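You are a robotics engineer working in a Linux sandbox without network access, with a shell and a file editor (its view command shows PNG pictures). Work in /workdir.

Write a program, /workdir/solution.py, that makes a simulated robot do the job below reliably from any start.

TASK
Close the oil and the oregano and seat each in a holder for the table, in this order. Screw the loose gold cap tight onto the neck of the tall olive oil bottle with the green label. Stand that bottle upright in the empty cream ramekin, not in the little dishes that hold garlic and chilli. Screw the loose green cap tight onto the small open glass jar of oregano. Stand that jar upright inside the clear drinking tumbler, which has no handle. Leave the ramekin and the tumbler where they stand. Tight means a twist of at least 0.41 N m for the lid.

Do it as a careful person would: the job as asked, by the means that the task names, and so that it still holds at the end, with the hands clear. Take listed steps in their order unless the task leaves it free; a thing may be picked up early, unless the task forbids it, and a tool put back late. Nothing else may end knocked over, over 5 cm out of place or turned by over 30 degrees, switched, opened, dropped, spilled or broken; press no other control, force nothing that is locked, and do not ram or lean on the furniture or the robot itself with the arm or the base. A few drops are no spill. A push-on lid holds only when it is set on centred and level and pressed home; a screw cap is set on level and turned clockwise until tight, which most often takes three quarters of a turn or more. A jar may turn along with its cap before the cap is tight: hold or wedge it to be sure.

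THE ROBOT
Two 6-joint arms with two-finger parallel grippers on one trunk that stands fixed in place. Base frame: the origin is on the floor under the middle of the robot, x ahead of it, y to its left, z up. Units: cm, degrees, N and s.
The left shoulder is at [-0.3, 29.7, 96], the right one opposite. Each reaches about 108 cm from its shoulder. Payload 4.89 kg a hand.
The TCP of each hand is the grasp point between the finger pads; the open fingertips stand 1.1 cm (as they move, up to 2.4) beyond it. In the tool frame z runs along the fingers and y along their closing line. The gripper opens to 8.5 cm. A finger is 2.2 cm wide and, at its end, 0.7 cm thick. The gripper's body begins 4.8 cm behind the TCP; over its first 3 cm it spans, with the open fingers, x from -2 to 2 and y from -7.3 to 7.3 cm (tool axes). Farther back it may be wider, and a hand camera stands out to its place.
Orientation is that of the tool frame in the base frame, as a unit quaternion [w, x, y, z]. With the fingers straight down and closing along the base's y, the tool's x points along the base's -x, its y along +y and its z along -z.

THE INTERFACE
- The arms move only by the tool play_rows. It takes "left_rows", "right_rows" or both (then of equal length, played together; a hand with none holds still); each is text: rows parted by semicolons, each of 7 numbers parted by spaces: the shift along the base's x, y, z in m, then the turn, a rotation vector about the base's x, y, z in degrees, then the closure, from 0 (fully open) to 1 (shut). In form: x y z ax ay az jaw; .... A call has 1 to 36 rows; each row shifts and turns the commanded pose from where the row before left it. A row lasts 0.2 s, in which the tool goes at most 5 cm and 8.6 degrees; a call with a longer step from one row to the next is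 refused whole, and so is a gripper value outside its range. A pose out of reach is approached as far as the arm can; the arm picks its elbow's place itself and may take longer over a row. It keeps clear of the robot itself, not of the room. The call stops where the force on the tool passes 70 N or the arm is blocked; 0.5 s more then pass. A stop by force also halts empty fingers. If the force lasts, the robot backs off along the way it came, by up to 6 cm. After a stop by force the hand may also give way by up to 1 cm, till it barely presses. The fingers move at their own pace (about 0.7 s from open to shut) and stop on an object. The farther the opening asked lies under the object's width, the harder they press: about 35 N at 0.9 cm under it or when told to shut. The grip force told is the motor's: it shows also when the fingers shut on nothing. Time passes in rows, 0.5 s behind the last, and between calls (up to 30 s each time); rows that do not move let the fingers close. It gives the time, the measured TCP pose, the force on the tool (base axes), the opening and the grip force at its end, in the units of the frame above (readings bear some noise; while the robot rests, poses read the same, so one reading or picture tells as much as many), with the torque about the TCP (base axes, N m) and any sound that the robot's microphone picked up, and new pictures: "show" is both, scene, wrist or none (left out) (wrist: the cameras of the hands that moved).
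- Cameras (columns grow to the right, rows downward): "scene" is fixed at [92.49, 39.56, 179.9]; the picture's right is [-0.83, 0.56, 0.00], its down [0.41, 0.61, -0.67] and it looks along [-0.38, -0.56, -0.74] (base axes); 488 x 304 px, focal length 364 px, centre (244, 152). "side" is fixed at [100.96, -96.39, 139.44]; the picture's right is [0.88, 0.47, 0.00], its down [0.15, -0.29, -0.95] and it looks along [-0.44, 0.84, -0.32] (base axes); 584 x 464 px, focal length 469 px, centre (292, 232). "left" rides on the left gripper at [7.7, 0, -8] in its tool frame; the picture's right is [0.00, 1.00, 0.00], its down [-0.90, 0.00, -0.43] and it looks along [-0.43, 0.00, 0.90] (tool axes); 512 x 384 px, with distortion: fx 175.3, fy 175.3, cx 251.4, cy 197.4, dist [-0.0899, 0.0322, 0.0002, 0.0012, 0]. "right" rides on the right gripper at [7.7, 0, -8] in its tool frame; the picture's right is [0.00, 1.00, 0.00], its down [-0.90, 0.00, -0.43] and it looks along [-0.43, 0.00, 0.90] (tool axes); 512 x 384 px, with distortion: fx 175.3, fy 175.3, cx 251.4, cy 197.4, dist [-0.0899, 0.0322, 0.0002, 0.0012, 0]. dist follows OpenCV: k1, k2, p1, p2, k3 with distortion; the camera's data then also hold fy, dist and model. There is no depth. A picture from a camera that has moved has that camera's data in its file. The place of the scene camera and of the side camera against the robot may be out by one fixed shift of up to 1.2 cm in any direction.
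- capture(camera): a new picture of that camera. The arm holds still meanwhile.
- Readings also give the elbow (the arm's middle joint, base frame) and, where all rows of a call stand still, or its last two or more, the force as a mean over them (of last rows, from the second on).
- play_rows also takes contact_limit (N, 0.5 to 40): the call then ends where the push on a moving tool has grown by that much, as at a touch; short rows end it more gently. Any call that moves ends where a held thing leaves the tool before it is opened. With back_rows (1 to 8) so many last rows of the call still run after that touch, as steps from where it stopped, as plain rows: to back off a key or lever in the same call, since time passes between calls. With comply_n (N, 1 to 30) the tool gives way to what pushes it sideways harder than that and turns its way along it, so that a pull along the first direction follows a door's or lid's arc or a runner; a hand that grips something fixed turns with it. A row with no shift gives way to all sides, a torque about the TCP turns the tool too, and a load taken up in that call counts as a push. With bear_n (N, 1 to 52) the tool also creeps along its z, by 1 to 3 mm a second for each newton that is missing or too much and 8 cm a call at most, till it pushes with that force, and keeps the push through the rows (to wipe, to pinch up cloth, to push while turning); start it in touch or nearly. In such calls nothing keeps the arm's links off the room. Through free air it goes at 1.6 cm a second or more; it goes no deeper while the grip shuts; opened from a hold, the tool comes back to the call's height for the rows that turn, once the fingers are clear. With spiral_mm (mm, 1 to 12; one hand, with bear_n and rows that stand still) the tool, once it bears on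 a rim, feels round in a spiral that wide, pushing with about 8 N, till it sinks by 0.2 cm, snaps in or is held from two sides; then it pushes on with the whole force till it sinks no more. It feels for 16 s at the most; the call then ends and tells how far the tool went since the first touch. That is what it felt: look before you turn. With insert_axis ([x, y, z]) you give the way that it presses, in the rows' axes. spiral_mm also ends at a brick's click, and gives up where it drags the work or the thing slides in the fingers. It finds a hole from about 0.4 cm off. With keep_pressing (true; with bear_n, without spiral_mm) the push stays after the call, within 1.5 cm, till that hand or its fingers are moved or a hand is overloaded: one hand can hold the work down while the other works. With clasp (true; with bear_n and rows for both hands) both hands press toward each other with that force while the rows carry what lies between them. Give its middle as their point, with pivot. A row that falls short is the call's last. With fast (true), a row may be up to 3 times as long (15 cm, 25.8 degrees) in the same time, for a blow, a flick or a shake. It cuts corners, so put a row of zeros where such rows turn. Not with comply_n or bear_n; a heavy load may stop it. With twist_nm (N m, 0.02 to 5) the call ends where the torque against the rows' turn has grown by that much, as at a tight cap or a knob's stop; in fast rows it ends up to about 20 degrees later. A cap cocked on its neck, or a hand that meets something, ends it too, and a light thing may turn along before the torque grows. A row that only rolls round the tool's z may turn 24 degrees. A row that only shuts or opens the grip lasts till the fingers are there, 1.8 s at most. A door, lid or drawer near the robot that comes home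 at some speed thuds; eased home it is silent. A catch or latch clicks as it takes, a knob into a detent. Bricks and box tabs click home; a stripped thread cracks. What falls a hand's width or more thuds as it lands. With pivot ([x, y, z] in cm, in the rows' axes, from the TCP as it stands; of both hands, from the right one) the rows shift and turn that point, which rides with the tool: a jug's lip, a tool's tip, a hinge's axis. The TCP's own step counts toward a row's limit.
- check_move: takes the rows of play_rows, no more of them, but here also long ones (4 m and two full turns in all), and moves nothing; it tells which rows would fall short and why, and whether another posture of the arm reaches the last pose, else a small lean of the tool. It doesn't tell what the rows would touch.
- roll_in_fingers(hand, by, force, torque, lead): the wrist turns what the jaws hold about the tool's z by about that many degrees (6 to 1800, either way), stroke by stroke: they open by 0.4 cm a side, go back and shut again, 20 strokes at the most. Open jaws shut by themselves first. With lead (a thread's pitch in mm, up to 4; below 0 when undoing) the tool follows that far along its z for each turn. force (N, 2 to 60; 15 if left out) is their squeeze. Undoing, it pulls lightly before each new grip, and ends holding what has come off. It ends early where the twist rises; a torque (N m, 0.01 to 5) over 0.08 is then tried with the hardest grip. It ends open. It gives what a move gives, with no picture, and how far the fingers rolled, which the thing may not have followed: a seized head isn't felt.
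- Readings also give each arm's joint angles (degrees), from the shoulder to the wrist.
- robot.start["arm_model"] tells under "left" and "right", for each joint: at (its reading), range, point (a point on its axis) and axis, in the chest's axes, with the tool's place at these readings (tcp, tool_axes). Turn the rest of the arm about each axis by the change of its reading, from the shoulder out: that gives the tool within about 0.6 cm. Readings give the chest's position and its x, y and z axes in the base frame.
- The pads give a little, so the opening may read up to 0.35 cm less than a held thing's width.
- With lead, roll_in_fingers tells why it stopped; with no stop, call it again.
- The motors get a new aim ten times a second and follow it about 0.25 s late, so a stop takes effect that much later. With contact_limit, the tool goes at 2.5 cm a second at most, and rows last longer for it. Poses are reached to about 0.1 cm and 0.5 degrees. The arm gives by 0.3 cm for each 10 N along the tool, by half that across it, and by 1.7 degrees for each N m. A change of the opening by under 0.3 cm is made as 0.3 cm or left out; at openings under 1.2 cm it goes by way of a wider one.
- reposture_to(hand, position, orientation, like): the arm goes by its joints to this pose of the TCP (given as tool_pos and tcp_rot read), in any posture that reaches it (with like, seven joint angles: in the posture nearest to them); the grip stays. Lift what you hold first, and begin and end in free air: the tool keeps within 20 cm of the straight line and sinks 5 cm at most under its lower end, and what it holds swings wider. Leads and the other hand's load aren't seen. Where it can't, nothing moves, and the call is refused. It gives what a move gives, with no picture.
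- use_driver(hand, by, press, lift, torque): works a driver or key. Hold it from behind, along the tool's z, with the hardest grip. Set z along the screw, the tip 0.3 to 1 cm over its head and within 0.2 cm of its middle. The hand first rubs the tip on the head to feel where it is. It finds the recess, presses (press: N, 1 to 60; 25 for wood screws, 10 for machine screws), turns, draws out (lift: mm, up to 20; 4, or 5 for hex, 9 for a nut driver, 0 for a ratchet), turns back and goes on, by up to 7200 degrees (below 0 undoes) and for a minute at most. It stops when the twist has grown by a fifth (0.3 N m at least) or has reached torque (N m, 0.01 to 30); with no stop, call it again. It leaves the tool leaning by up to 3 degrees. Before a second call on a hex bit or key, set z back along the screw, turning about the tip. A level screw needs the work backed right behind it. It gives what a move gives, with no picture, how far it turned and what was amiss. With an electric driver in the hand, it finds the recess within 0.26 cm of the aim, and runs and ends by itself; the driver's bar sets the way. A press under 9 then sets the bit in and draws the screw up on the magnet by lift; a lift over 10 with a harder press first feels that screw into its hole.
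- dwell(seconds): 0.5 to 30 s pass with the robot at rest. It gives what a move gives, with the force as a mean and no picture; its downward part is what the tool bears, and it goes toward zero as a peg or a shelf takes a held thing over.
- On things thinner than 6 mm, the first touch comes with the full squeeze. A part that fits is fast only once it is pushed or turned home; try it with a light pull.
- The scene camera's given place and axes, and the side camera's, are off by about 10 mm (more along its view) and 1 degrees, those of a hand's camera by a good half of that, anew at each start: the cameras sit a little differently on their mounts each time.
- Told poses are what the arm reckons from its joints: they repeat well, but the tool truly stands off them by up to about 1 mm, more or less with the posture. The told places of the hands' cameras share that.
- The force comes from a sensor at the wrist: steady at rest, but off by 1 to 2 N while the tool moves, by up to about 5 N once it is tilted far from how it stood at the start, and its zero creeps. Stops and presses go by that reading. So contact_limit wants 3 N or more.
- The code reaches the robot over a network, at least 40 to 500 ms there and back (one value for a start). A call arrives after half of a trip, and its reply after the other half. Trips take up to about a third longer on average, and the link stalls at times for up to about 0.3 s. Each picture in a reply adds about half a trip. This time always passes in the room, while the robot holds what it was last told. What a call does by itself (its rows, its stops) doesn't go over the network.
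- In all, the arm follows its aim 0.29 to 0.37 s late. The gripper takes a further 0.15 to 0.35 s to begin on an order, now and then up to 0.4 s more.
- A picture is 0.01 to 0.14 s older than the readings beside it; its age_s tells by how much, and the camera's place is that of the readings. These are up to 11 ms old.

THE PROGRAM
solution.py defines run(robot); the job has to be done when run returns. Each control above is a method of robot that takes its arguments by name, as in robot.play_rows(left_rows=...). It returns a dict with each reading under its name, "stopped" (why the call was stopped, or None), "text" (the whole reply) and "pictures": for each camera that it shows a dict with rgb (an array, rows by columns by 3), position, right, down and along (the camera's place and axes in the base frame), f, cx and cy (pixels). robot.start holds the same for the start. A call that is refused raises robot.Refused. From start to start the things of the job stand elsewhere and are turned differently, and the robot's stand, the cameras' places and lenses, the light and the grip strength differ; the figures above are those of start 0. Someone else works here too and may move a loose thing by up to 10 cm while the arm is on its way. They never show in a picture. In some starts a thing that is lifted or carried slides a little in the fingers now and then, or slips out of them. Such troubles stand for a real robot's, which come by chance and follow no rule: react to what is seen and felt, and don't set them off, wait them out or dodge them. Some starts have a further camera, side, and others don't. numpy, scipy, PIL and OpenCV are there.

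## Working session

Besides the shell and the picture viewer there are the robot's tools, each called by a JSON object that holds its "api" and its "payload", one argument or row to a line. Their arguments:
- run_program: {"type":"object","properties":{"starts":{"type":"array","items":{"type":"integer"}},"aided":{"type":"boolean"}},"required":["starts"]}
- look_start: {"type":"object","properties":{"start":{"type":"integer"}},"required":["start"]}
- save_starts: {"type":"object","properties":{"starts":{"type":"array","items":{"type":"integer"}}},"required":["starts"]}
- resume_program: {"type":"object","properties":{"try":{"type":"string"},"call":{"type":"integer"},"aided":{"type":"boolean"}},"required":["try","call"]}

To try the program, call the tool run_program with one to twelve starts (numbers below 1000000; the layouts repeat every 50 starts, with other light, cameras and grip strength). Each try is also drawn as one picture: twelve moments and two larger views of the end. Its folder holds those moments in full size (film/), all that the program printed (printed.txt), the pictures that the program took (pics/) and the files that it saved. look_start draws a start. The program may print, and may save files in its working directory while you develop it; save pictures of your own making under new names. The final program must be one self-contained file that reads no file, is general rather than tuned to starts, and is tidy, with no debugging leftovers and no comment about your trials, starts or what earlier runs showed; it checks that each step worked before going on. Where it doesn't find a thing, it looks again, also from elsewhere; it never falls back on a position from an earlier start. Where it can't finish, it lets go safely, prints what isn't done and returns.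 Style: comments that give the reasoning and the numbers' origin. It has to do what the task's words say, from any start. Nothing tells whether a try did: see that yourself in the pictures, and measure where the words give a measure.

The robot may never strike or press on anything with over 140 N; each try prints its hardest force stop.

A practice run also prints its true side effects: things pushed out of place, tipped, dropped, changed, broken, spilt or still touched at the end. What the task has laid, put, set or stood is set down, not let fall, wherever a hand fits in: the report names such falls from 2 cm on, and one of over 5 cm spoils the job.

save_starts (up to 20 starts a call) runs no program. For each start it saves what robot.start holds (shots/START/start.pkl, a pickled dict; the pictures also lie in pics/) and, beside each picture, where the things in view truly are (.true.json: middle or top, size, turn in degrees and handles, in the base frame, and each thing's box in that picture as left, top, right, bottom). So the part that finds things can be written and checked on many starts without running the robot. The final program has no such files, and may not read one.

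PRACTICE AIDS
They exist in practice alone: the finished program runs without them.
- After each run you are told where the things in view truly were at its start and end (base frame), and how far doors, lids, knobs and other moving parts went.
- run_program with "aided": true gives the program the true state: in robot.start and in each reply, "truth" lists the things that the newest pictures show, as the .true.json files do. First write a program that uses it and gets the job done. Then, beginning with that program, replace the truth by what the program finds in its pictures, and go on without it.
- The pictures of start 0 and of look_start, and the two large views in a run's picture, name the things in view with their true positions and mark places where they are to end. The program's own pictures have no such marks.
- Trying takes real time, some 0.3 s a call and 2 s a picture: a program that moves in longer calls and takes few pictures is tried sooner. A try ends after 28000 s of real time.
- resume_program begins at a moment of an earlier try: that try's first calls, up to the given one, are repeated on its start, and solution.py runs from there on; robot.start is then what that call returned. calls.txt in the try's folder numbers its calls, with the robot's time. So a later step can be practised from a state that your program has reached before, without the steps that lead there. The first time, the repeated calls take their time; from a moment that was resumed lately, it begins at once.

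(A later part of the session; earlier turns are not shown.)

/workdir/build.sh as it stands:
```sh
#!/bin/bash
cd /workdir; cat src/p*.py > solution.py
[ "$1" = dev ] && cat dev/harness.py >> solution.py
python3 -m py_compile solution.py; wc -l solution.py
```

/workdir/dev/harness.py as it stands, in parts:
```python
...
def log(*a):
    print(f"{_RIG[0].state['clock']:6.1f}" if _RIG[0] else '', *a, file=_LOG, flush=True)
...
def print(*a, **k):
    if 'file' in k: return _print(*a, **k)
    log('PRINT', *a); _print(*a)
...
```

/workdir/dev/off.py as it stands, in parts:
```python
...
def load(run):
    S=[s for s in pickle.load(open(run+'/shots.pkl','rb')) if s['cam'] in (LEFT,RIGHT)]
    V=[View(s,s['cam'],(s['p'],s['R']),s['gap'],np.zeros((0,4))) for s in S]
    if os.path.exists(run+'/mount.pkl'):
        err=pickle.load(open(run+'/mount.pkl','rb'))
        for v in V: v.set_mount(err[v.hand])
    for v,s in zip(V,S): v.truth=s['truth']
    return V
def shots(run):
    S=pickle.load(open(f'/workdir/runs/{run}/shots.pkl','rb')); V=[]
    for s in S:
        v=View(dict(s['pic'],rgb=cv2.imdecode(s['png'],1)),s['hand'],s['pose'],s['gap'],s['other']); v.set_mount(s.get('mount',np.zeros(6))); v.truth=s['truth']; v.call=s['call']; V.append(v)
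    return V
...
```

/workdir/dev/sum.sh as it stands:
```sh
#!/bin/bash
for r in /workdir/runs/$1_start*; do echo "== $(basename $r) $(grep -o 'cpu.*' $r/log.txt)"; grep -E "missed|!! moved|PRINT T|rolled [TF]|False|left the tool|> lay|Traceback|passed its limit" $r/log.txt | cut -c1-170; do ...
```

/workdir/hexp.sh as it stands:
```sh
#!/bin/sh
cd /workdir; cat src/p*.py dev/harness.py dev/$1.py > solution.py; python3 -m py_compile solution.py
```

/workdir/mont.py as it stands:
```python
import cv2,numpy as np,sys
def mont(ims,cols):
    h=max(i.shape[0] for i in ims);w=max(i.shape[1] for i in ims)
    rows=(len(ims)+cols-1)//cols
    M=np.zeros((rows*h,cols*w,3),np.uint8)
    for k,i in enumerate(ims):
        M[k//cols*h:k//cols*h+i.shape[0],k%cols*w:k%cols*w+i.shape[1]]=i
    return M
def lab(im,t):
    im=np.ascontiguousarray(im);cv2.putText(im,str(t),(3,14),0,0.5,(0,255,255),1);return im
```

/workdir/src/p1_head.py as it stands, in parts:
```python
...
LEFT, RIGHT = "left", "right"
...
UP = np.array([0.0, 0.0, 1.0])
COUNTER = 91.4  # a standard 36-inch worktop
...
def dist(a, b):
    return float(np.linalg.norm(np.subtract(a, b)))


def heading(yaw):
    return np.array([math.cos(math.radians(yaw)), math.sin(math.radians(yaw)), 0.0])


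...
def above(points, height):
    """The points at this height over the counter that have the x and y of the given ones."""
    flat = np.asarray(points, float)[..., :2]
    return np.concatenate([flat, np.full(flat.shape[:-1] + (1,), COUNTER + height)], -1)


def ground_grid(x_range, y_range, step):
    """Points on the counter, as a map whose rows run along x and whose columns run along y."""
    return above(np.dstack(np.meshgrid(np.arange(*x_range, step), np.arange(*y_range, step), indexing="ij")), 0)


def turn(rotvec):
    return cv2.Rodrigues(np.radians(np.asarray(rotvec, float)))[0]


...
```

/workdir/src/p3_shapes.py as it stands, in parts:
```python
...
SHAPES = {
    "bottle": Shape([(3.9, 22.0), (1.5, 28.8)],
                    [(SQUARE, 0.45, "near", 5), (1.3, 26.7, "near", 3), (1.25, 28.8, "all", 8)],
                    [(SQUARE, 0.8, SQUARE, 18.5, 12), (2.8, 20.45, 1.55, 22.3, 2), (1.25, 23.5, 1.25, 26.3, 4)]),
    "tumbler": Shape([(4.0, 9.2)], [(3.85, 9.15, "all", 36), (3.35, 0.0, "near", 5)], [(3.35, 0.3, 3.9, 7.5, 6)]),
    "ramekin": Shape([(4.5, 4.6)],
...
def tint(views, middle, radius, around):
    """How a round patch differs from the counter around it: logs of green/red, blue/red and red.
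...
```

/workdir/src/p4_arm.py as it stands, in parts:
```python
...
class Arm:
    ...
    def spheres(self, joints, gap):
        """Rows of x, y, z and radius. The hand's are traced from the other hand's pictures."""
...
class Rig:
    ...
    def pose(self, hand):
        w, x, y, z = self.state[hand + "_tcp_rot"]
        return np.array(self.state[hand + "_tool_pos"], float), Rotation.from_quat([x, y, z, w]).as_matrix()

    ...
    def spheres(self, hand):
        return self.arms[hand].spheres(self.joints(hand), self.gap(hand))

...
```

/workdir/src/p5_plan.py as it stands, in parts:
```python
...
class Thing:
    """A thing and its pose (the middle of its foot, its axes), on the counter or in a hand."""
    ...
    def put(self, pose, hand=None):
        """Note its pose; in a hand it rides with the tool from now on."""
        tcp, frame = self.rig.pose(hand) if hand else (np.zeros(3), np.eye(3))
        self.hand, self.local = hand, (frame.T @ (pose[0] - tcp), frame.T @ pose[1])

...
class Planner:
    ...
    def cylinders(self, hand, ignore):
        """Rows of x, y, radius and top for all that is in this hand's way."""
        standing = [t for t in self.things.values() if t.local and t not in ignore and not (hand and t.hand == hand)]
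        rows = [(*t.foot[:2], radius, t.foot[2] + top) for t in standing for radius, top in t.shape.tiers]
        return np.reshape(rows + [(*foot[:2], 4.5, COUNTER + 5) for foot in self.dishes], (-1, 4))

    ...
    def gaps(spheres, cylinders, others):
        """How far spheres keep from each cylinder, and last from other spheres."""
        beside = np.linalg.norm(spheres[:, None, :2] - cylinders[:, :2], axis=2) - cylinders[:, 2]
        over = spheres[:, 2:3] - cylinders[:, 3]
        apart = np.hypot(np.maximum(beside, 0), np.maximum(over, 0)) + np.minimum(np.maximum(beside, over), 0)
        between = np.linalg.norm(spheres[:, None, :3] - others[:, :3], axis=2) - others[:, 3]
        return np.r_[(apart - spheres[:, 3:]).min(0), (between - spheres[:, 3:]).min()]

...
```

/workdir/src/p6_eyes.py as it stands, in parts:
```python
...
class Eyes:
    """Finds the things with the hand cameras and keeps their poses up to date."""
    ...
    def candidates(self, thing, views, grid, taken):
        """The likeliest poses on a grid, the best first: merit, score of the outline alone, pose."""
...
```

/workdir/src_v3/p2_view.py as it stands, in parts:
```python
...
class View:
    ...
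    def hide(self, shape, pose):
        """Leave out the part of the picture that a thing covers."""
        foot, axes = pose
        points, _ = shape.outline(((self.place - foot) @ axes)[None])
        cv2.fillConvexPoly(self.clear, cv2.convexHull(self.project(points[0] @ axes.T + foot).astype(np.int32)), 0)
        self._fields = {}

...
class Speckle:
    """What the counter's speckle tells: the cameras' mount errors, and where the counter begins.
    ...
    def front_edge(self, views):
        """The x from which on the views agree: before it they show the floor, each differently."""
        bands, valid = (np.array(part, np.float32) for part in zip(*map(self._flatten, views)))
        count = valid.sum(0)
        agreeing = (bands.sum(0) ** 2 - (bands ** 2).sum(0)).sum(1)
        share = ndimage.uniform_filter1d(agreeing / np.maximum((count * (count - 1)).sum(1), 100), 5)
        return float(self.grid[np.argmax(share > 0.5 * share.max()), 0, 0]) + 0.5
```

```bash
cd /workdir; cat > dev/t17.py <<'EOF'
exec(open('/workdir/dev/off.py').read())
import re
out=[]
def feats(views,pose):
    return np.r_[tint(views,pose[0]+UP*4.5,0.9,4.5),tint(views,pose[0]+UP*2.5,0.9,4.5)]
for r in (sorted(glob.glob('/workdir/runs/01[359]_start*'))+sorted(glob.glob('/workdir/runs/022_start*')))[int(sys.argv[1])::2]:
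    if not os.path.exists(r+'/shots.pkl'): continue
    V=shots(r.split('/')[-1]); E=Eyes(None,None,None)
    sets=[list(range(12))]+[eval(m) for m in re.findall(r'candidates jar (\[[\d, ]*\])',open(r+'/log.txt').read())][:4]
    for ks in sets:
        views=[V[k] for k in ks]; T={}
        for v in views: T.update(v.truth)
        if 'jar' not in T or T['jar']['tilt']>3: continue
        foot=above(T['jar']['centre'],0); th=Thing('jar',None); x,y,_=foot
        if len(ks)==12:
            edge=Speckle().front_edge(views); grid=ground_grid((edge+2,edge+40),(-62,62),0.5)
            for v in views: v.hide(SHAPES['bottle'],(above(T['bottle']['centre'],0),turn(UP*T['bottle']['yaw'])))
        else: grid=ground_grid((max(x-13,55),x+13),(y-13,y+13),0.35)
        taken=[(np.array(t['centre']),SHAPES[k].radius) for k,t in T.items() if k in('bottle','tumbler','ramekin')]
        for m,s,p in E.candidates(th,views,grid,taken):
            out.append((r[-11:],len(ks)==12,dist(p[0],foot)<1,s,feats(views,p),p[0]))
pickle.dump(out,open(f'/workdir/v/t17_{sys.argv[1]}.pkl','wb'))
EOF
time (python3 dev/t17.py 0 & python3 dev/t17.py 1; wait); python3 - <<'EOF'
import pickle,numpy as np
np.set_printoptions(precision=2,suppress=True,linewidth=170)
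R=pickle.load(open('/workdir/v/t17_0.pkl','rb'))+pickle.load(open('/workdir/v/t17_1.pkl','rb'))
for sv in (True,False):
  for tr in (True,False):
    a=np.array([np.r_[r[3],r[4]] for r in R if r[1]==sv and r[2]==tr and (tr or r[3]>0.27)])
    print('survey' if sv else 'close','true' if tr else 'false',len(a)); print(np.percentile(a,[0,5,25,50,75,95,100],axis=0).T)
EOF
```

```text
survey true 32
[[ 0.29  0.37  0.43  0.51  0.55  0.63  0.66]
 [-0.11 -0.03 -0.01 -0.    0.01  0.02  0.02]
 [-0.17 -0.07 -0.04 -0.    0.02  0.07  0.07]
 [-0.78 -0.63 -0.56 -0.5  -0.39 -0.07 -0.03]
 [-0.09 -0.04 -0.01  0.    0.02  0.05  0.05]
 [-0.08 -0.06 -0.03  0.01  0.05  0.1   0.11]
 [-0.63 -0.59 -0.51 -0.26 -0.13 -0.01  0.03]]
survey false 42
[[ 0.27  0.27  0.28  0.3   0.32  0.33  0.35]
 [-0.05 -0.04  0.01  0.02  0.06  0.08  0.11]
 [-0.15 -0.08  0.01  0.03  0.1   0.17  0.32]
 [-1.2  -0.11 -0.03  0.01  0.22  0.41  0.49]
 [-0.08 -0.05  0.04  0.09  0.46  0.64  0.65]
 [-0.31 -0.05  0.07  0.16  0.21  0.28  0.32]
 [-1.17 -0.75 -0.6  -0.11  0.31  0.39  0.49]]
close true 86
[[ 0.14  0.39  0.58  0.66  0.71  0.77  0.79]
 [-0.14 -0.05 -0.02 -0.01 -0.    0.03  0.05]
 [-0.12 -0.1  -0.03 -0.01  0.02  0.1   0.15]
 [-0.9  -0.71 -0.49 -0.41 -0.3  -0.12  0.27]
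 [-0.16 -0.05 -0.03 -0.02 -0.    0.03  0.03]
 [-0.15 -0.1  -0.05 -0.02  0.01  0.08  0.1 ]
 [-0.62 -0.47 -0.39 -0.29 -0.21 -0.11 -0.02]]
close false 85
[[ 0.27  0.27  0.28  0.3   0.33  0.41  0.49]
 [-0.17 -0.14 -0.01  0.01  0.12  0.51  0.68]
 [-0.31 -0.18 -0.01  0.03  0.13  0.3   0.46]
 [-1.28 -0.68 -0.29 -0.04  0.01  0.3   0.39]
 [-0.18 -0.09 -0.02  0.    0.13  0.58  0.75]
 [-0.42 -0.15 -0.04  0.    0.11  0.32  0.47]
 [-1.22 -0.76 -0.5  -0.22  0.    0.19  0.4 ]]
real	0m59.093s
user	1m48.718s
sys	0m4.162s
```

```bash
cd /workdir; ./build.sh dev
```

```text
1780 solution.py
```

{"api": "run_program", "payload": {
  "starts": [26,27,28,29,31,33,34,35,36,37,38,39],
  "aided": true
}}

```text
start 26: the program ran to its end; ended at 486 s after 203 calls; force stops 0; side effects: none; picture: runs/023_start26/film.png
truly, at the start (base frame, cm): olive oil bottle middle [71.9, 2.8, 105.8], turned 34.0 degrees; ramekin middle [75.4, 40.6, 93.7], turned -146.0 degrees; spice jar middle [57.5, -22.8, 96.4], turned -174.0 degrees; tumbler middle [63.1, -39.8, 96.0], turned 150.0 degrees
truly, at the end (base frame, cm): olive oil bottle middle [75.3, 40.7, 106.6], turned 99.0 degrees; ramekin middle [75.4, 40.7, 93.7], turned -146.0 degrees; spice jar middle [63.0, -39.7, 97.6], turned 167.0 degrees; tumbler middle [63.1, -39.8, 96.0], turned 150.0 degrees; lid middle [75.3, 40.7, 120.3], turned 121.0 degrees; lid middle [63.0, -39.7, 102.0], turned 98.0 degrees
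truly, parts that move: kitchen scale tare button slides from 0 (shut) to 2 (open) mm: -0 at the start, -0 to -0 on the way, -0 at the end; top drawer slides from 0 (shut) to 575 (open) mm: 0 at the start, 0 to 0 on the way, 0 at the end; second drawer slides from 0 (shut) to 575 (open) mm: 0 at the start, 0 to 0 on the way, 0 at the end; back left burner knob turns from 0 (shut) to 165 (open) degrees: 0 at the start, 0 to 0 on the way, 0 at the end; front left burner knob turns from 0 (shut) to 165 (open) degrees: 0 at the start, 0 to 0 on the way, 0 at the end
Both are closed and stand in their holders.

start 27: the program ran to its end; ended at 593 s after 235 calls; force stops 0; side effects: none; picture: runs/023_start27/film.png
truly, at the start (base frame, cm): olive oil bottle middle [66.3, 12.8, 105.8], turned 104.0 degrees; ramekin middle [68.1, 29.6, 93.7], turned 136.0 degrees; spice jar middle [92.2, -19.1, 96.4], turned -64.0 degrees; tumbler middle [76.4, -43.7, 96.0], turned 176.0 degrees
truly, at the end (base frame, cm): olive oil bottle middle [68.0, 29.7, 106.6], turned 88.0 degrees; ramekin middle [68.1, 29.6, 93.7], turned 136.0 degrees; spice jar middle [76.2, -43.6, 97.6], turned -91.0 degrees; tumbler middle [76.4, -43.7, 96.0], turned 176.0 degrees; lid middle [68.0, 29.7, 120.3], turned 14.0 degrees; lid middle [76.2, -43.6, 102.0], turned 77.0 degrees
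truly, parts that move: back left burner knob turns from 0 (shut) to 165 (open) degrees: 0 at the start, 0 to 0 on the way, 0 at the end; top drawer slides from 0 (shut) to 575 (open) mm: 0 at the start, 0 to 0 on the way, 0 at the end; second drawer slides from 0 (shut) to 575 (open) mm: 0 at the start, 0 to 0 on the way, 0 at the end
Both are closed and stand in their holders.

start 28: the program ran to its end; ended at 632 s after 217 calls; force stops 0; side effects: none; picture: runs/023_start28/film.png
truly, at the start (base frame, cm): olive oil bottle middle [66.1, 13.7, 105.8], turned -171.0 degrees; ramekin middle [81.3, 20.1, 93.7], turned 171.0 degrees; spice jar middle [65.8, -18.7, 96.4], turned 7.0 degrees; tumbler middle [69.2, -36.0, 96.0], turned -152.0 degrees
truly, at the end (base frame, cm): olive oil bottle middle [81.2, 20.1, 106.6], turned 176.0 degrees; ramekin middle [81.3, 20.1, 93.7], turned 171.0 degrees; spice jar middle [69.2, -35.9, 97.6], turned -11.0 degrees; tumbler middle [69.2, -36.0, 96.0], turned -152.0 degrees; lid middle [69.2, -35.9, 102.0], turned 117.0 degrees; lid middle [81.2, 20.1, 120.3], turned -23.0 degrees
truly, parts that move: back left burner knob turns from 0 (shut) to 165 (open) degrees: 0 at the start, 0 to 0 on the way, 0 at the end; top drawer slides from 0 (shut) to 575 (open) mm: 0 at the start, 0 to 0 on the way, 0 at the end; second drawer slides from 0 (shut) to 575 (open) mm: 0 at the start, 0 to 0 on the way, 0 at the end; front left burner knob turns from 0 (shut) to 165 (open) degrees: 0 at the start, 0 to 0 on the way, 0 at the end
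Both are closed and stand in their holders.

start 29: the program ran to its end; ended at 586 s after 211 calls; force stops 0; side effects: none; picture: runs/023_start29/film.png
truly, at the start (base frame, cm): olive oil bottle middle [73.9, 11.0, 105.8], turned 91.0 degrees; ramekin middle [67.5, 34.5, 93.7], turned 2.0 degrees; spice jar middle [80.0, -6.3, 96.4], turned 72.0 degrees; tumbler middle [76.3, -45.5, 96.0], turned -140.0 degrees
truly, at the end (base frame, cm): olive oil bottle middle [67.5, 34.4, 106.6], turned 90.0 degrees; ramekin middle [67.5, 34.5, 93.7], turned 2.0 degrees; spice jar middle [76.3, -45.3, 97.6], turned 52.0 degrees; tumbler middle [76.3, -45.5, 96.0], turned -140.0 degrees; lid middle [67.5, 34.4, 120.3], turned 29.0 degrees; lid middle [76.3, -45.3, 102.0], turned -130.0 degrees
truly, parts that move: back left burner knob turns from 0 (shut) to 165 (open) degrees: 0 at the start, 0 to 0 on the way, 0 at the end; top drawer slides from 0 (shut) to 575 (open) mm: 0 at the start, 0 to 0 on the way, 0 at the end; second drawer slides from 0 (shut) to 575 (open) mm: 0 at the start, 0 to 0 on the way, 0 at the end; kitchen scale tare button slides from 0 (shut) to 2 (open) mm: -0 at the start, -0 to -0 on the way, -0 at the end
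Both are closed and stand in their holders.

start 31: the program ran to its end; ended at 670 s after 245 calls; force stops 0; side effects: none; picture: runs/023_start31/film.png
truly, at the start (base frame, cm): olive oil bottle middle [69.5, 16.3, 105.8], turned 81.0 degrees; ramekin middle [69.3, 27.8, 93.7], turned 150.0 degrees; spice jar middle [86.1, 0.4, 96.4], turned 52.0 degrees; tumbler middle [68.5, -24.6, 96.0], turned 13.0 degrees
truly, at the end (base frame, cm): olive oil bottle middle [69.2, 27.8, 106.6], turned 85.0 degrees; ramekin middle [69.3, 27.8, 93.7], turned 150.0 degrees; spice jar middle [68.6, -24.8, 97.6], turned 22.0 degrees; tumbler middle [68.5, -24.6, 96.0], turned 13.0 degrees; lid middle [69.2, 27.8, 120.4], turned 73.0 degrees; lid middle [68.6, -24.8, 102.0], turned -9.0 degrees
truly, parts that move: top drawer slides from 0 (shut) to 575 (open) mm: 0 at the start, 0 to 0 on the way, 0 at the end; back left burner knob turns from 0 (shut) to 165 (open) degrees: 0 at the start, 0 to 0 on the way, 0 at the end; second drawer slides from 0 (shut) to 575 (open) mm: 0 at the start, 0 to 0 on the way, 0 at the end; kitchen scale tare button slides from 0 (shut) to 2 (open) mm: -0 at the start, -0 to -0 on the way, -0 at the end
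Both are closed and stand in their holders.

start 33: the program ran to its end; ended at 575 s after 203 calls; force stops 0; side effects: none; picture: runs/023_start33/film.png
truly, at the start (base frame, cm): olive oil bottle middle [76.6, 5.5, 105.8], turned 153.0 degrees; ramekin middle [60.3, 32.4, 93.7], turned -44.0 degrees; spice jar middle [71.7, -19.3, 96.4], turned 7.0 degrees; tumbler middle [72.9, -48.0, 96.0], turned 97.0 degrees
truly, at the end (base frame, cm): olive oil bottle middle [60.2, 32.3, 106.6], turned 179.0 degrees; ramekin middle [60.2, 32.3, 93.7], turned -44.0 degrees; spice jar middle [72.7, -48.0, 97.6], turned -28.0 degrees; tumbler middle [72.9, -48.0, 96.0], turned 97.0 degrees; lid middle [60.2, 32.3, 120.3], turned 59.0 degrees; lid middle [72.7, -48.0, 102.0], turned 88.0 degrees
truly, parts that move: kitchen scale tare button slides from 0 (shut) to 2 (open) mm: -0 at the start, -0 to -0 on the way, -0 at the end; top drawer slides from 0 (shut) to 575 (open) mm: 0 at the start, 0 to 0 on the way, 0 at the end; second drawer slides from 0 (shut) to 575 (open) mm: 0 at the start, 0 to 0 on the way, 0 at the end; back left burner knob turns from 0 (shut) to 165 (open) degrees: 0 at the start, 0 to 0 on the way, 0 at the end
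Both are closed and stand in their holders.

start 34: the program ran to its end; ended at 588 s after 203 calls; force stops 0; side effects: none; picture: runs/023_start34/film.png
truly, at the start (base frame, cm): olive oil bottle middle [81.1, 10.7, 105.8], turned 93.0 degrees; ramekin middle [74.4, 38.9, 93.7], turned -57.0 degrees; spice jar middle [68.9, -16.9, 96.4], turned 78.0 degrees; tumbler middle [82.5, -26.5, 96.0], turned -106.0 degrees
truly, at the end (base frame, cm): olive oil bottle middle [74.4, 38.9, 106.6], turned 97.0 degrees; ramekin middle [74.4, 38.9, 93.7], turned -57.0 degrees; spice jar middle [82.2, -26.4, 97.6], turned 50.0 degrees; tumbler middle [82.5, -26.5, 96.0], turned -106.0 degrees; lid middle [74.4, 38.9, 120.3], turned 38.0 degrees; lid middle [82.2, -26.4, 102.0], turned -179.0 degrees
truly, parts that move: back left burner knob turns from 0 (shut) to 165 (open) degrees: 0 at the start, 0 to 0 on the way, 0 at the end; top drawer slides from 0 (shut) to 575 (open) mm: 0 at the start, 0 to 0 on the way, 0 at the end; second drawer slides from 0 (shut) to 575 (open) mm: 0 at the start, 0 to 0 on the way, 0 at the end; kitchen scale tare button slides from 0 (shut) to 2 (open) mm: -0 at the start, -0 to -0 on the way, -0 at the end
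Both are closed and stand in their holders.

start 35: the program ran to its end; ended at 494 s after 195 calls; force stops 0; side effects: none; picture: runs/023_start35/film.png
truly, at the start (base frame, cm): olive oil bottle middle [59.8, 16.5, 105.8], turned -19.0 degrees; ramekin middle [74.0, 28.3, 93.7], turned 87.0 degrees; spice jar middle [73.4, -1.2, 96.4], turned 156.0 degrees; tumbler middle [76.1, -28.0, 96.0], turned -15.0 degrees
truly, at the end (base frame, cm): olive oil bottle middle [74.0, 28.4, 106.6], turned -2.0 degrees; ramekin middle [74.0, 28.3, 93.7], turned 87.0 degrees; spice jar middle [76.0, -27.8, 97.6], turned 142.0 degrees; tumbler middle [76.1, -28.0, 96.0], turned -15.0 degrees; lid middle [74.0, 28.4, 120.3], turned 11.0 degrees; lid middle [76.0, -27.8, 102.0], turned 92.0 degrees
truly, parts that move: kitchen scale tare button slides from 0 (shut) to 2 (open) mm: -0 at the start, -0 to -0 on the way, -0 at the end; back left burner knob turns from 0 (shut) to 165 (open) degrees: 0 at the start, 0 to 0 on the way, 0 at the end; top drawer slides from 0 (shut) to 575 (open) mm: 0 at the start, 0 to 0 on the way, 0 at the end
Both are closed and stand in their holders.

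start 36: the program ran to its end; ended at 609 s after 215 calls; force stops 0; side effects: none; picture: runs/023_start36/film.png
truly, at the start (base frame, cm): olive oil bottle middle [76.7, 2.3, 105.8], turned -144.0 degrees; ramekin middle [80.9, 27.0, 93.7], turned -67.0 degrees; spice jar middle [70.4, -18.8, 96.4], turned -19.0 degrees; tumbler middle [76.5, -37.0, 96.0], turned 141.0 degrees
truly, at the end (base frame, cm): olive oil bottle middle [80.9, 27.1, 106.6], turned -95.0 degrees; ramekin middle [80.9, 27.1, 93.7], turned -67.0 degrees; spice jar middle [76.1, -36.4, 97.6], turned -35.0 degrees; tumbler middle [76.5, -37.0, 96.0], turned 141.0 degrees; lid middle [80.9, 27.1, 120.3], turned 4.0 degrees; lid middle [76.1, -36.4, 102.0], turned 75.0 degrees
truly, parts that move: back left burner knob turns from 0 (shut) to 165 (open) degrees: 0 at the start, 0 to 0 on the way, 0 at the end; top drawer slides from 0 (shut) to 575 (open) mm: 0 at the start, 0 to 0 on the way, 0 at the end; second drawer slides from 0 (shut) to 575 (open) mm: 0 at the start, 0 to 0 on the way, 0 at the end; kitchen scale tare button slides from 0 (shut) to 2 (open) mm: -0 at the start, -0 to -0 on the way, -0 at the end
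Both are closed and stand in their holders.

start 37: the program ran to its end; ended at 629 s after 205 calls; force stops 0; side effects: none; picture: runs/023_start37/film.png
truly, at the start (base frame, cm): olive oil bottle middle [83.2, 14.6, 105.8], turned 97.0 degrees; ramekin middle [72.6, 33.3, 93.7], turned -79.0 degrees; spice jar middle [77.1, 3.1, 96.4], turned -93.0 degrees; tumbler middle [81.3, -10.3, 96.0], turned -104.0 degrees
truly, at the end (base frame, cm): olive oil bottle middle [72.5, 33.2, 106.6], turned 91.0 degrees; ramekin middle [72.6, 33.3, 93.7], turned -79.0 degrees; spice jar middle [81.2, -10.4, 97.6], turned -110.0 degrees; tumbler middle [81.3, -10.3, 96.0], turned -104.0 degrees; lid middle [72.5, 33.2, 120.3], turned 61.0 degrees
truly, parts that move: back left burner knob turns from 0 (shut) to 165 (open) degrees: 0 at the start, 0 to 0 on the way, 0 at the end; top drawer slides from 0 (shut) to 575 (open) mm: 0 at the start, 0 to 0 on the way, 0 at the end; second drawer slides from 0 (shut) to 575 (open) mm: 0 at the start, 0 to 0 on the way, 0 at the end
Both are closed and stand in their holders.

start 38: the program ran to its end; ended at 531 s after 215 calls; force stops 0; side effects: none; picture: runs/023_start38/film.png
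truly, at the start (base frame, cm): olive oil bottle middle [78.6, -13.0, 105.8], turned 82.0 degrees; ramekin middle [78.8, 15.8, 93.7], turned -7.0 degrees; spice jar middle [63.7, -10.2, 96.4], turned 168.0 degrees; tumbler middle [69.9, -35.5, 96.0], turned 92.0 degrees
truly, at the end (base frame, cm): olive oil bottle middle [78.9, 15.7, 106.6], turned 77.0 degrees; ramekin middle [78.8, 15.8, 93.7], turned -7.0 degrees; spice jar middle [69.7, -35.4, 97.6], turned 131.0 degrees; tumbler middle [69.9, -35.5, 96.0], turned 92.0 degrees; lid middle [69.7, -35.4, 102.0], turned -37.0 degrees; lid middle [78.9, 15.7, 120.3], turned -42.0 degrees
truly, parts that move: back left burner knob turns from 0 (shut) to 165 (open) degrees: 0 at the start, 0 to 0 on the way, 0 at the end; top drawer slides from 0 (shut) to 575 (open) mm: 0 at the start, 0 to 0 on the way, 0 at the end; second drawer slides from 0 (shut) to 575 (open) mm: 0 at the start, 0 to 0 on the way, 0 at the end; front left burner knob turns from 0 (shut) to 165 (open) degrees: 0 at the start, 0 to 0 on the way, 0 at the end
Both are closed and stand in their holders.

start 39: the program ran to its end; ended at 552 s after 201 calls; force stops 0; side effects: none; picture: runs/023_start39/film.png
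truly, at the start (base frame, cm): olive oil bottle middle [79.6, 14.3, 105.8], turned -96.0 degrees; ramekin middle [70.3, 19.5, 93.7], turned 87.0 degrees; spice jar middle [83.4, -29.0, 96.4], turned 83.0 degrees; tumbler middle [71.1, -41.5, 96.0], turned 105.0 degrees
truly, at the end (base frame, cm): olive oil bottle middle [70.4, 19.5, 106.6], turned -101.0 degrees; ramekin middle [70.3, 19.5, 93.7], turned 87.0 degrees; spice jar middle [71.2, -41.7, 97.6], turned 62.0 degrees; tumbler middle [71.1, -41.5, 96.0], turned 105.0 degrees; lid middle [70.4, 19.5, 120.3], turned 32.0 degrees; lid middle [71.2, -41.7, 102.0], turned 101.0 degrees
truly, parts that move: back left burner knob turns from 0 (shut) to 165 (open) degrees: 0 at the start, 0 to 0 on the way, 0 at the end; top drawer slides from 0 (shut) to 575 (open) mm: 0 at the start, 0 to 0 on the way, 0 at the end; second drawer slides from 0 (shut) to 575 (open) mm: 0 at the start, 0 to 0 on the way, 0 at the end; front left burner knob turns from 0 (shut) to 165 (open) degrees: 0 at the start, 0 to 0 on the way, 0 at the end
Both are closed and stand in their holders.
```

```bash
cd /workdir; dev/sum.sh 023; tail -8 runs/023_start37/log.txt
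```

```text
== 023_start26 cpu 40 calls 203 pics 43
 209.1     rolled True 265.0
 412.1     rolled True 299.0
== 023_start27 cpu 62 calls 235 pics 51
  77.7 > lay bottle (call 39)
 265.3     rolled True 278.0
 460.1     caught False
 514.9     rolled True 296.0
== 023_start28 cpu 54 calls 217 pics 46
  93.7 > lay bottle (call 34)
 291.6     rolled True 272.0
 540.3     rolled True 277.0
== 023_start29 cpu 58 calls 211 pics 45
 211.2     caught False
 261.5     rolled True 258.0
 495.6     rolled True 277.0
== 023_start31 cpu 78 calls 245 pics 51
 266.0     rolled True 279.0
 280.6 > lay bottle (call 98)
 589.0     rolled True 320.0
== 023_start33 cpu 41 calls 203 pics 43
 239.8     rolled True 274.0
 481.4     rolled True 317.0
== 023_start34 cpu 67 calls 203 pics 45
 257.1     rolled True 266.0
 503.1     rolled True 286.0
== 023_start35 cpu 47 calls 195 pics 43
 219.1     rolled True 321.0
 415.0     rolled True 281.0
== 023_start36 cpu 59 calls 215 pics 46
  75.0 > lay bottle (call 34)
 283.1     rolled True 301.0
 518.6     rolled True 285.0
== 023_start37 cpu 54 calls 205 pics 45
 299.1     rolled True 286.0
 534.9     rolled True 286.0
== 023_start38 cpu 53 calls 215 pics 48
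 171.7     caught False
 234.2     rolled True 249.0
 248.5 > lay bottle (call 94)
 457.8     rolled True 296.0
== 023_start39 cpu 66 calls 201 pics 43
 192.0     caught False
 249.7     rolled True 267.0
 476.8     rolled True 296.0
 629.1 PRINT Both are closed and stand in their holders.
 629.1 cpu 54 calls 205 pics 45
 629.1 truth bottle [72.5, 33.2, 106.6] 0 [92.2, 121.0]
 629.1 truth ramekin [72.6, 33.3, 93.7] 0 [91.4, 96.0]
 629.1 truth jar [81.2, -10.4, 97.6] 0 [92.6, 102.6]
 629.1 truth tumbler [81.3, -10.3, 96.0] 0 [91.4, 100.6]
 629.1 truth gold cap [72.5, 33.2, 120.3] 0 [119.3, 121.3]
 629.1 truth green cap [81.2, -10.4, 102.0] 0 [101.1, 102.9]
```

View /workdir/runs/023_start37/film.png

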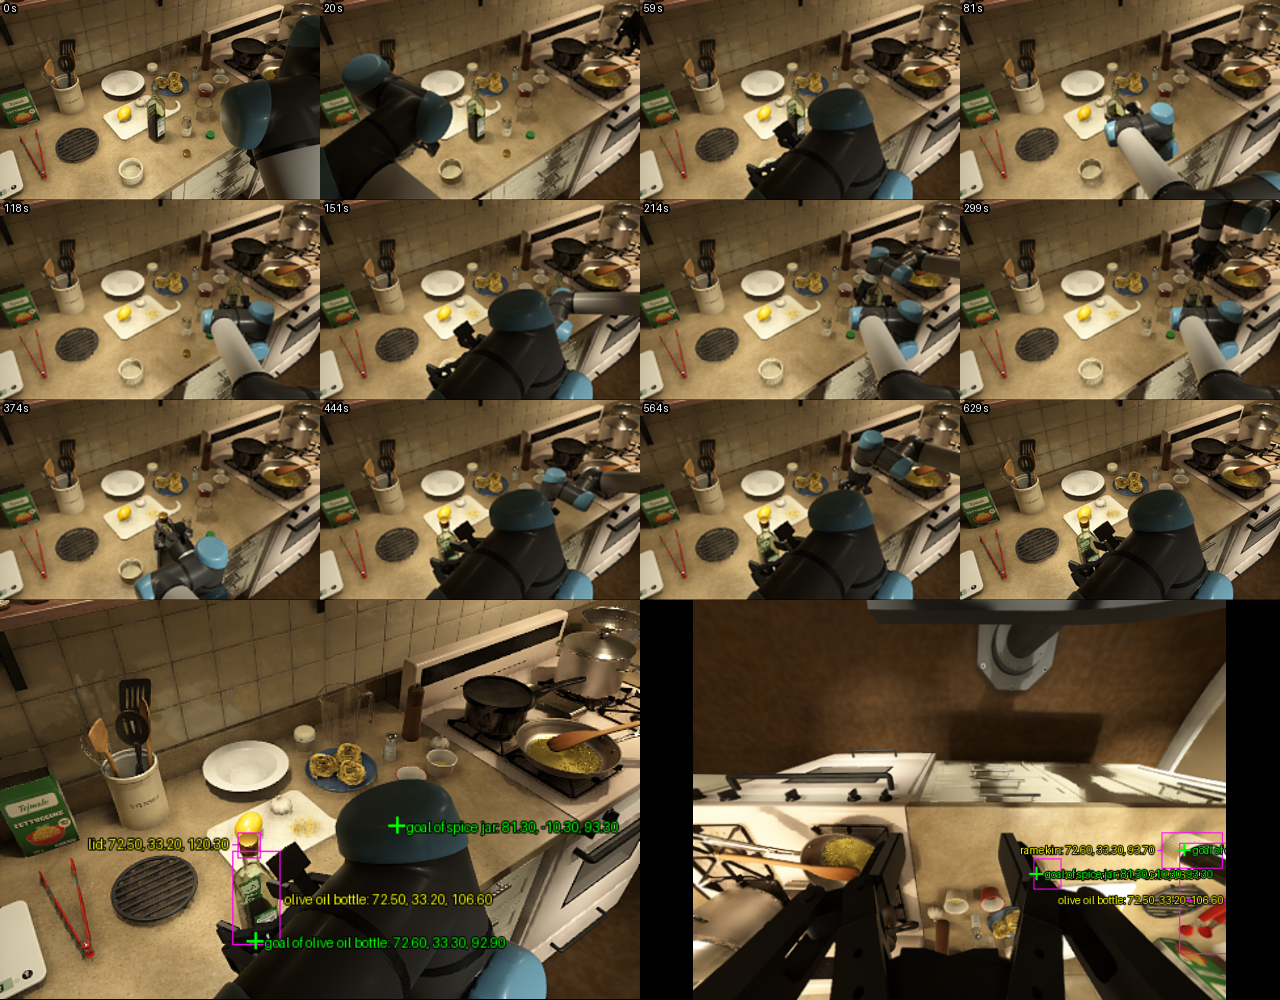

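```bash
cd /workdir; for f in $(grep -l "left the tool" runs/01[2359]_*/log.txt runs/02*/log.txt); do echo "== $f"; grep -B3 -A0 "STOP.*left the tool" $f | cut -c1-150; grep -A14 "STOP.*left the tool" $f | grep -E "candidates (gold|green|jar)" | head -3| cut -c1-170; done
```

```text
== runs/012_start5/log.txt
  84.0     candidates gold cap [15, 16] 0.85 0.85 [63.1 10. ] | 0.13 0.39 [51.1 -0.6] err [ 0.07 -0.03  0.  ] tilt 0.0/0
  86.6     confirm gold cap [15, 16, 17] score 0.88 True [63.07  9.97 91.4 ] err [ 0.07 -0.03  0.  ] tilt 0.0/0  
  97.0     shut_on gold cap  [63.04 10.   91.4 ] err [ 0.04 -0.    0.  ] tilt 0.0/0 gap 3.19 
 111.1   call 54 play_rows STOP stopped in row 7 (right hand): the held thing left the tool; the commanded pose is now the measured one
 144.6     candidates green cap survey 0.81 0.81 [65.1 -5. ] | 0.26 0.66 [62.   1.8] err [0.06 0.02 0.  ] tilt 0.0/0 (old)
 144.6     candidates gold cap survey 0.71 0.71 [62.   1.8] | 0.31 0.31 [95.1 22.8] err [0.06 0.06 0.  ] tilt 0.0/0 (old)
 144.6     candidates jar survey 0.55 0.55 [ 74.2 -23.8] | 0.33 0.33 [74.8 -9.9] err [ 0.12 -0.1   0.  ] tilt 0.0/0
== runs/013_start5/log.txt
  82.5     candidates gold cap [15, 16] 0.86 0.86 [63.1 10. ] | 0.18 0.38 [50.8 -0.6] err [ 0.09 -0.03  0.  ] tilt 0.0/0
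  85.3     confirm gold cap [15, 16, 17] score 0.88 True [63.05  9.99 91.4 ] err [ 0.05 -0.01  0.  ] tilt 0.0/0  
  96.0     shut_on gold cap  [63.04 10.   91.4 ] err [ 0.04 -0.    0.  ] tilt 0.0/0 gap 3.19 
 111.8   call 51 play_rows STOP stopped in row 8 (right hand): the held thing left the tool; the commanded pose is now the measured one
 143.6     candidates green cap survey 0.81 0.81 [65. -5.] | 0.24 0.64 [61.4 -0.2] err [0.04 0.02 0.  ] tilt 0.0/0 (old)
 143.6     candidates gold cap survey 0.70 0.70 [61.4 -0.1] | 0.34 0.34 [95.2 22.7] err [0.1  0.16 0.  ] tilt 0.0/0 (old)
 143.6     candidates jar survey 0.55 0.55 [ 74.2 -23.8] | 0.32 0.32 [ 62.2 -55. ] err [ 0.1  -0.14  0.  ] tilt 0.0/0
== runs/015_start12/log.txt
 103.1     candidates gold cap [17, 18] 0.83 0.83 [73.   9.9] | -0.01 0.29 [85.5 -1.8] err [-0.02 -0.13  0.  ] tilt 0.0/0
 105.9     confirm gold cap [17, 18, 19] score 0.86 True [72.96  9.89 91.4 ] err [-0.04 -0.11  0.  ] tilt 0.0/0  
 118.1     shut_on gold cap  [72.96  9.89 91.4 ] err [-0.04 -0.11  0.  ] tilt 0.0/0 gap 3.23 
 151.1   call 57 play_rows STOP stopped in row 6 (right hand): the held thing left the tool; the commanded pose is now the measured one
 185.3     candidates green cap survey 0.77 0.77 [74.9 -5.1] | 0.32 0.72 [75.4 11.7] err [-0.11 -0.12  0.  ] tilt 0.0/0 (old)
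 185.3     candidates gold cap survey 0.76 0.76 [75.3 11.7] | 0.24 0.24 [ 95.4 -24.4] err [-0.09 -0.02  0.  ] tilt 0.0/0 (old)
 185.3     candidates jar survey 0.48 0.48 [86.7 -0.2] | 0.27 0.27 [ 74.5 -14.4] err [-0.11 -0.18  0.  ] tilt 0.0/0
== runs/015_start14/log.txt
 567.9     candidates jar [55, 56] 0.76 0.76 [ 84.8 -18.2] | 0.27 0.27 [ 87.6 -14.6] err [-0.01 -0.01  0.  ] tilt 0.0/0
 570.5     confirm jar [55, 56, 57] score 0.75 True [ 84.81 -18.23  91.4 ] err [ 0.01 -0.03  0.  ] tilt 0.0/0  
 580.0     shut_on jar  [ 84.81 -18.24  91.4 ] err [ 0.01 -0.04  0.  ] tilt 0.0/0 gap 3.89 
 582.5   call 225 play_rows STOP stopped in row 12 (right hand): the held thing left the tool; the commanded pose is now the measured one
 614.5     candidates jar survey 0.28 0.28 [62.  37.7] | 0.27 0.27 [61.9 57.9] err [-11.75  52.72   2.8 ] tilt 0.0/90
 626.2     candidates jar [70, 71] 0.32 0.32 [75.  34.4] | 0.32 0.32 [68.2 41. ] err [ 1.29 49.4   2.8 ] tilt 0.0/90
 634.3     candidates jar [72, 73, 74] 0.35 0.35 [75.  32.1] | 0.33 0.33 [73.6 35.8] err [ 1.25 47.09  2.8 ] tilt 0.0/90
== runs/015_start5/log.txt
 899.2 PRINT Trouble in screwing the green cap onto the jar: the green cap has fallen off.
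 899.2 > let_go (call 440)
 900.7   !! moved green cap [70.7, -21.8, 97.0] -> [66.9, -22.1, 92.3] tilt 180 calls 440 441
 900.7   call 441 play_rows STOP stopped in row 4 (right hand): the held thing left the tool; the commanded pose is now the measured one
== runs/015_start7/log.txt
 612.0     candidates jar [58, 59] 0.75 0.75 [72.5  9.5] | 0.21 0.21 [61.8 -2.6] err [ 0.01 -0.05  0.  ] tilt 0.0/0
 615.0     confirm jar [58, 59, 60] score 0.75 True [72.51  9.47 91.4 ] err [ 0.01 -0.03  0.  ] tilt 0.0/0  
 623.4     shut_on jar  [72.51  9.46 91.4 ] err [ 0.01 -0.04  0.  ] tilt 0.0/0 gap 3.88 
 628.2   call 252 play_rows STOP stopped in row 5 (right hand): the held thing left the tool; the commanded pose is now the measured one
 663.6     candidates jar survey 0.22 0.22 [ 62.1 -55.2] | 0.18 0.18 [99.9 22. ] err [-15.11 -49.24   2.8 ] tilt 0.0/90
 673.3     candidates jar [73, 74] 0.27 0.27 [ 53.1 -63.3] | 0.26 0.26 [ 54.5 -49.1] err [-24.06 -57.31   2.8 ] tilt 0.0/90
 684.9     candidates jar [75, 76, 77] 0.27 0.27 [ 56.8 -66.9] | 0.25 0.25 [ 53.8 -67.2] err [-20.43 -60.88   2.8 ] tilt 0.0/90
== runs/019_start17/log.txt
 451.8 > set_down green cap (call 161)
 459.9   call 162 play_rows STOP stopped in row 29 (right hand): the force on the tool passed its limit at 72 N (the readings are from after th
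 459.9   call 162 play_rows ['stops so far: 1, the hardest at 72 N']
 460.9   call 163 play_rows STOP stopped in row 1 (left hand): the held thing left the tool; the commanded pose is now the measured one
```

```bash
cd /workdir; cat > dev/exp7.py <<'EOF'

def prep(job):
    """now and then, falsify the belief about a standing thing near the hand's way, as if it had been moved"""
    rng = np.random.default_rng(int(abs(job.rig.pose(LEFT)[0][0] * 1000)) % 9973); P = job.planner; tr = P.travel; left = [4]; pause = [2]
    def travel(hand, goals, *a, **k):
        p0 = job.rig.pose(hand)[0]; idle = not job.hands.load(hand) and sys._getframe(1).f_code.co_name in ('look_at', 'take')
        g = tr(hand, goals, *a, **k); pause[0] -= 1
        if idle and left[0] and pause[0] < 0 and rng.uniform() < 0.3:
            way = np.linspace(p0, g[0], 20)
            near = [t for t in job.things.values() if t.loose and not t.hand and np.linalg.norm(way[:, :2] - t.foot[:2], axis=1).min() < 18
                    and not any(v.tight and dist(v.foot[:2], h.foot[:2]) < 2 and t in (v, h) for v, _, h in job.sets)]
            if near:
                t = near[rng.integers(len(near))]
                for _ in range(50):
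                    f = t.foot + heading(rng.uniform(0, 360)) * rng.uniform(4, 10)
                    cyl = P.cylinders(None, [t]); arms = np.vstack([job.rig.spheres(LEFT), job.rig.spheres(RIGHT)])
                    own = np.array([(*f[:2], r, COUNTER + top) for r, top in t.shape.tiers])
                    if f[0] > P.edge + 5 and (np.linalg.norm(cyl[:, :2] - f[:2], axis=1) - cyl[:, 2]).min() > t.shape.radius + 1.5 and P.gaps(arms, own, np.array([[0, 0, 0, 1.]]))[:-1].min() > 1.5:
                        log('!! moved BELIEF', t.name, t.foot, '->', f, 'in', sys._getframe(1).f_code.co_name); t.put((f, t.pose[1])); left[0] -= 1; pause[0] = 6
                        break
        return g
    P.travel = travel
EOF
./hexp.sh exp7
```

```text
(no output)
```

{"api": "run_program", "payload": {
  "starts": [50,52,54,56,58,61],
  "aided": true
}}

```text
start 50: the program ran to its end; ended at 535 s after 213 calls; force stops 0; side effects: none; picture: runs/024_start50/film.png
truly, at the start (base frame, cm): olive oil bottle middle [77.4, 6.1, 105.8], turned 1.0 degrees; ramekin middle [64.8, 12.5, 93.7], turned -22.0 degrees; spice jar middle [72.4, -11.0, 96.4], turned 18.0 degrees; tumbler middle [78.5, -51.4, 96.0], turned 171.0 degrees
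truly, at the end (base frame, cm): olive oil bottle middle [64.6, 12.5, 106.6], turned -20.0 degrees; ramekin middle [64.7, 12.5, 93.7], turned -22.0 degrees; spice jar middle [78.2, -51.3, 97.6], turned -2.0 degrees; tumbler middle [78.5, -51.4, 96.0], turned 171.0 degrees; lid middle [64.7, 12.5, 120.3], turned -17.0 degrees; lid middle [78.2, -51.3, 102.0], turned 116.0 degrees
truly, parts that move: kitchen scale tare button slides from 0 (shut) to 2 (open) mm: -0 at the start, -0 to -0 on the way, -0 at the end; top drawer slides from 0 (shut) to 575 (open) mm: 0 at the start, 0 to 0 on the way, 0 at the end; second drawer slides from 0 (shut) to 575 (open) mm: 0 at the start, 0 to 0 on the way, 0 at the end
Both are closed and stand in their holders.

start 52: the program ran to its end; ended at 663 s after 235 calls; force stops 0; side effects: none; picture: runs/024_start52/film.png
truly, at the start (base frame, cm): olive oil bottle middle [69.1, 10.1, 105.8], turned -22.0 degrees; ramekin middle [86.6, 21.4, 93.7], turned 93.0 degrees; spice jar middle [67.7, -24.6, 96.4], turned 114.0 degrees; tumbler middle [77.0, -26.8, 96.0], turned -4.0 degrees
truly, at the end (base frame, cm): olive oil bottle middle [86.6, 21.4, 106.6], turned -6.0 degrees; ramekin middle [86.6, 21.4, 93.7], turned 93.0 degrees; spice jar middle [76.8, -26.8, 97.6], turned 96.0 degrees; tumbler middle [77.0, -26.8, 96.0], turned -4.0 degrees; lid middle [76.8, -26.8, 102.0], turned 131.0 degrees; lid middle [86.6, 21.4, 120.3], turned 59.0 degrees
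truly, parts that move: top drawer slides from 0 (shut) to 575 (open) mm: 0 at the start, 0 to 0 on the way, 0 at the end; back left burner knob turns from 0 (shut) to 165 (open) degrees: 0 at the start, 0 to 0 on the way, 0 at the end; second drawer slides from 0 (shut) to 575 (open) mm: 0 at the start, 0 to 0 on the way, 0 at the end; kitchen scale tare button slides from 0 (shut) to 2 (open) mm: -0 at the start, -0 to -0 on the way, -0 at the end
Both are closed and stand in their holders.

start 54: the program ran to its end; ended at 655 s after 232 calls; force stops 0; side effects: none; picture: runs/024_start54/film.png
truly, at the start (base frame, cm): olive oil bottle middle [70.9, 1.6, 105.8], turned 177.0 degrees; ramekin middle [72.8, 26.2, 93.7], turned 103.0 degrees; spice jar middle [80.8, -12.2, 96.4], turned 44.0 degrees; tumbler middle [66.2, -16.7, 96.0], turned -174.0 degrees
truly, at the end (base frame, cm): olive oil bottle middle [72.6, 26.0, 106.6], turned 169.0 degrees; ramekin middle [72.6, 26.0, 93.7], turned 104.0 degrees; spice jar middle [66.2, -16.6, 97.6], turned 25.0 degrees; tumbler middle [66.2, -16.7, 96.0], turned -174.0 degrees; lid middle [72.6, 26.0, 120.3], turned 38.0 degrees; lid middle [66.2, -16.6, 102.0], turned 84.0 degrees
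truly, parts that move: back left burner knob turns from 0 (shut) to 165 (open) degrees: 0 at the start, 0 to 0 on the way, 0 at the end; top drawer slides from 0 (shut) to 575 (open) mm: 0 at the start, 0 to 0 on the way, 0 at the end; second drawer slides from 0 (shut) to 575 (open) mm: 0 at the start, 0 to 0 on the way, 0 at the end
Both are closed and stand in their holders.

start 56: the program ran to its end; ended at 1216 s after 519 calls; force stops 0; side effects: none; picture: runs/024_start56/film.png
truly, at the start (base frame, cm): olive oil bottle middle [66.8, 13.3, 105.8], turned 61.0 degrees; ramekin middle [74.1, 40.5, 93.7], turned 41.0 degrees; spice jar middle [67.5, -19.7, 96.4], turned -144.0 degrees; tumbler middle [74.1, -39.1, 96.0], turned 150.0 degrees
truly, at the end (base frame, cm): olive oil bottle middle [74.1, 40.4, 106.6], turned 99.0 degrees; ramekin middle [74.0, 40.4, 93.7], turned 41.0 degrees; spice jar middle [68.1, -18.6, 96.4], turned -130.0 degrees; tumbler middle [74.1, -39.1, 96.0], turned 150.0 degrees; lid middle [74.1, 40.4, 120.3], turned 45.0 degrees
truly, parts that move: back left burner knob turns from 0 (shut) to 165 (open) degrees: 0 at the start, 0 to 0 on the way, 0 at the end; top drawer slides from 0 (shut) to 575 (open) mm: 0 at the start, 0 to 0 on the way, 0 at the end; front left burner knob turns from 0 (shut) to 165 (open) degrees: 0 at the start, 0 to 0 on the way, 0 at the end; second drawer slides from 0 (shut) to 575 (open) mm: 0 at the start, 0 to 0 on the way, 0 at the end; kitchen scale tare button slides from 0 (shut) to 2 (open) mm: -0 at the start, -0 to -0 on the way, -0 at the end
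Trouble in screwing the green cap onto the jar: the green cap has fallen off.
Trouble in screwing the green cap onto the jar: the green cap stopped on the rim of the jar.
Trouble in screwing the green cap onto the jar: the green cap stopped on the rim of the jar.
Trouble in screwing the green cap onto the jar: the green cap stopped on the rim of the jar.
Trouble in screwing the green cap onto the jar: the green cap stopped on the rim of the jar.
Trouble in screwing the green cap onto the jar: the green cap stopped on the rim of the jar.
Not done: screwing the green cap onto the jar; standing the jar in the tumbler

start 58: the program ran to its end; ended at 1068 s after 391 calls; force stops 0; side effects: none; picture: runs/024_start58/film.png
truly, at the start (base frame, cm): olive oil bottle middle [75.8, 11.7, 105.8], turned 67.0 degrees; ramekin middle [82.6, 43.3, 93.7], turned -107.0 degrees; spice jar middle [83.0, -8.1, 96.4], turned -68.0 degrees; tumbler middle [69.7, -19.8, 96.0], turned 144.0 degrees
truly, at the end (base frame, cm): olive oil bottle middle [82.6, 43.3, 106.6], turned 99.0 degrees; ramekin middle [82.6, 43.3, 93.7], turned -107.0 degrees; spice jar middle [69.6, -19.8, 97.6], turned -173.0 degrees; tumbler middle [69.7, -19.8, 96.0], turned 144.0 degrees; lid middle [82.6, 43.3, 120.3], turned 10.0 degrees; lid middle [69.6, -19.8, 102.0], turned -135.0 degrees
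truly, parts that move: back left burner knob turns from 0 (shut) to 165 (open) degrees: 0 at the start, 0 to 0 on the way, 0 at the end; top drawer slides from 0 (shut) to 575 (open) mm: 0 at the start, 0 to 0 on the way, 0 at the end; front left burner knob turns from 0 (shut) to 165 (open) degrees: 0 at the start, 0 to 0 on the way, 0 at the end; second drawer slides from 0 (shut) to 575 (open) mm: 0 at the start, 0 to 0 on the way, 0 at the end; kitchen scale tare button slides from 0 (shut) to 2 (open) mm: -0 at the start, -0 to -0 on the way, -0 at the end
Trouble in standing the jar in the tumbler: the right hand was stopped: stopped in row 11 (right hand): the held thing left the tool; the commanded pose is now the measured one.
Trouble in standing the jar in the tumbler: the right hand was stopped: stopped in row 5 (right hand): the held thing left the tool; the commanded pose is now the measured one.
Both are closed and stand in their holders.

start 61: the program ran to its end; ended at 643 s after 242 calls; force stops 0; side effects: none; picture: runs/024_start61/film.png
truly, at the start (base frame, cm): olive oil bottle middle [78.8, 31.2, 105.8], turned -22.0 degrees; ramekin middle [67.1, 37.9, 93.7], turned 86.0 degrees; spice jar middle [83.3, -1.8, 96.4], turned -49.0 degrees; tumbler middle [80.6, -23.4, 96.0], turned 156.0 degrees
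truly, at the end (base frame, cm): olive oil bottle middle [67.0, 37.8, 106.6], turned 5.0 degrees; ramekin middle [67.1, 37.8, 93.7], turned 86.0 degrees; spice jar middle [80.4, -23.6, 97.6], turned -65.0 degrees; tumbler middle [80.6, -23.4, 96.0], turned 156.0 degrees; lid middle [67.1, 37.8, 120.3], turned -26.0 degrees; lid middle [80.4, -23.6, 102.0], turned 6.0 degrees
truly, parts that move: back left burner knob turns from 0 (shut) to 165 (open) degrees: 0 at the start, 0 to 0 on the way, 0 at the end; top drawer slides from 0 (shut) to 575 (open) mm: 0 at the start, 0 to 0 on the way, 0 at the end; kitchen scale tare button slides from 0 (shut) to 2 (open) mm: -0 at the start, -0 to -0 on the way, -0 at the end; second drawer slides from 0 (shut) to 575 (open) mm: 0 at the start, 0 to 0 on the way, 0 at the end; front left burner knob turns from 0 (shut) to 165 (open) degrees: 0 at the start, 0 to 0 on the way, 0 at the end
Both are closed and stand in their holders.
```

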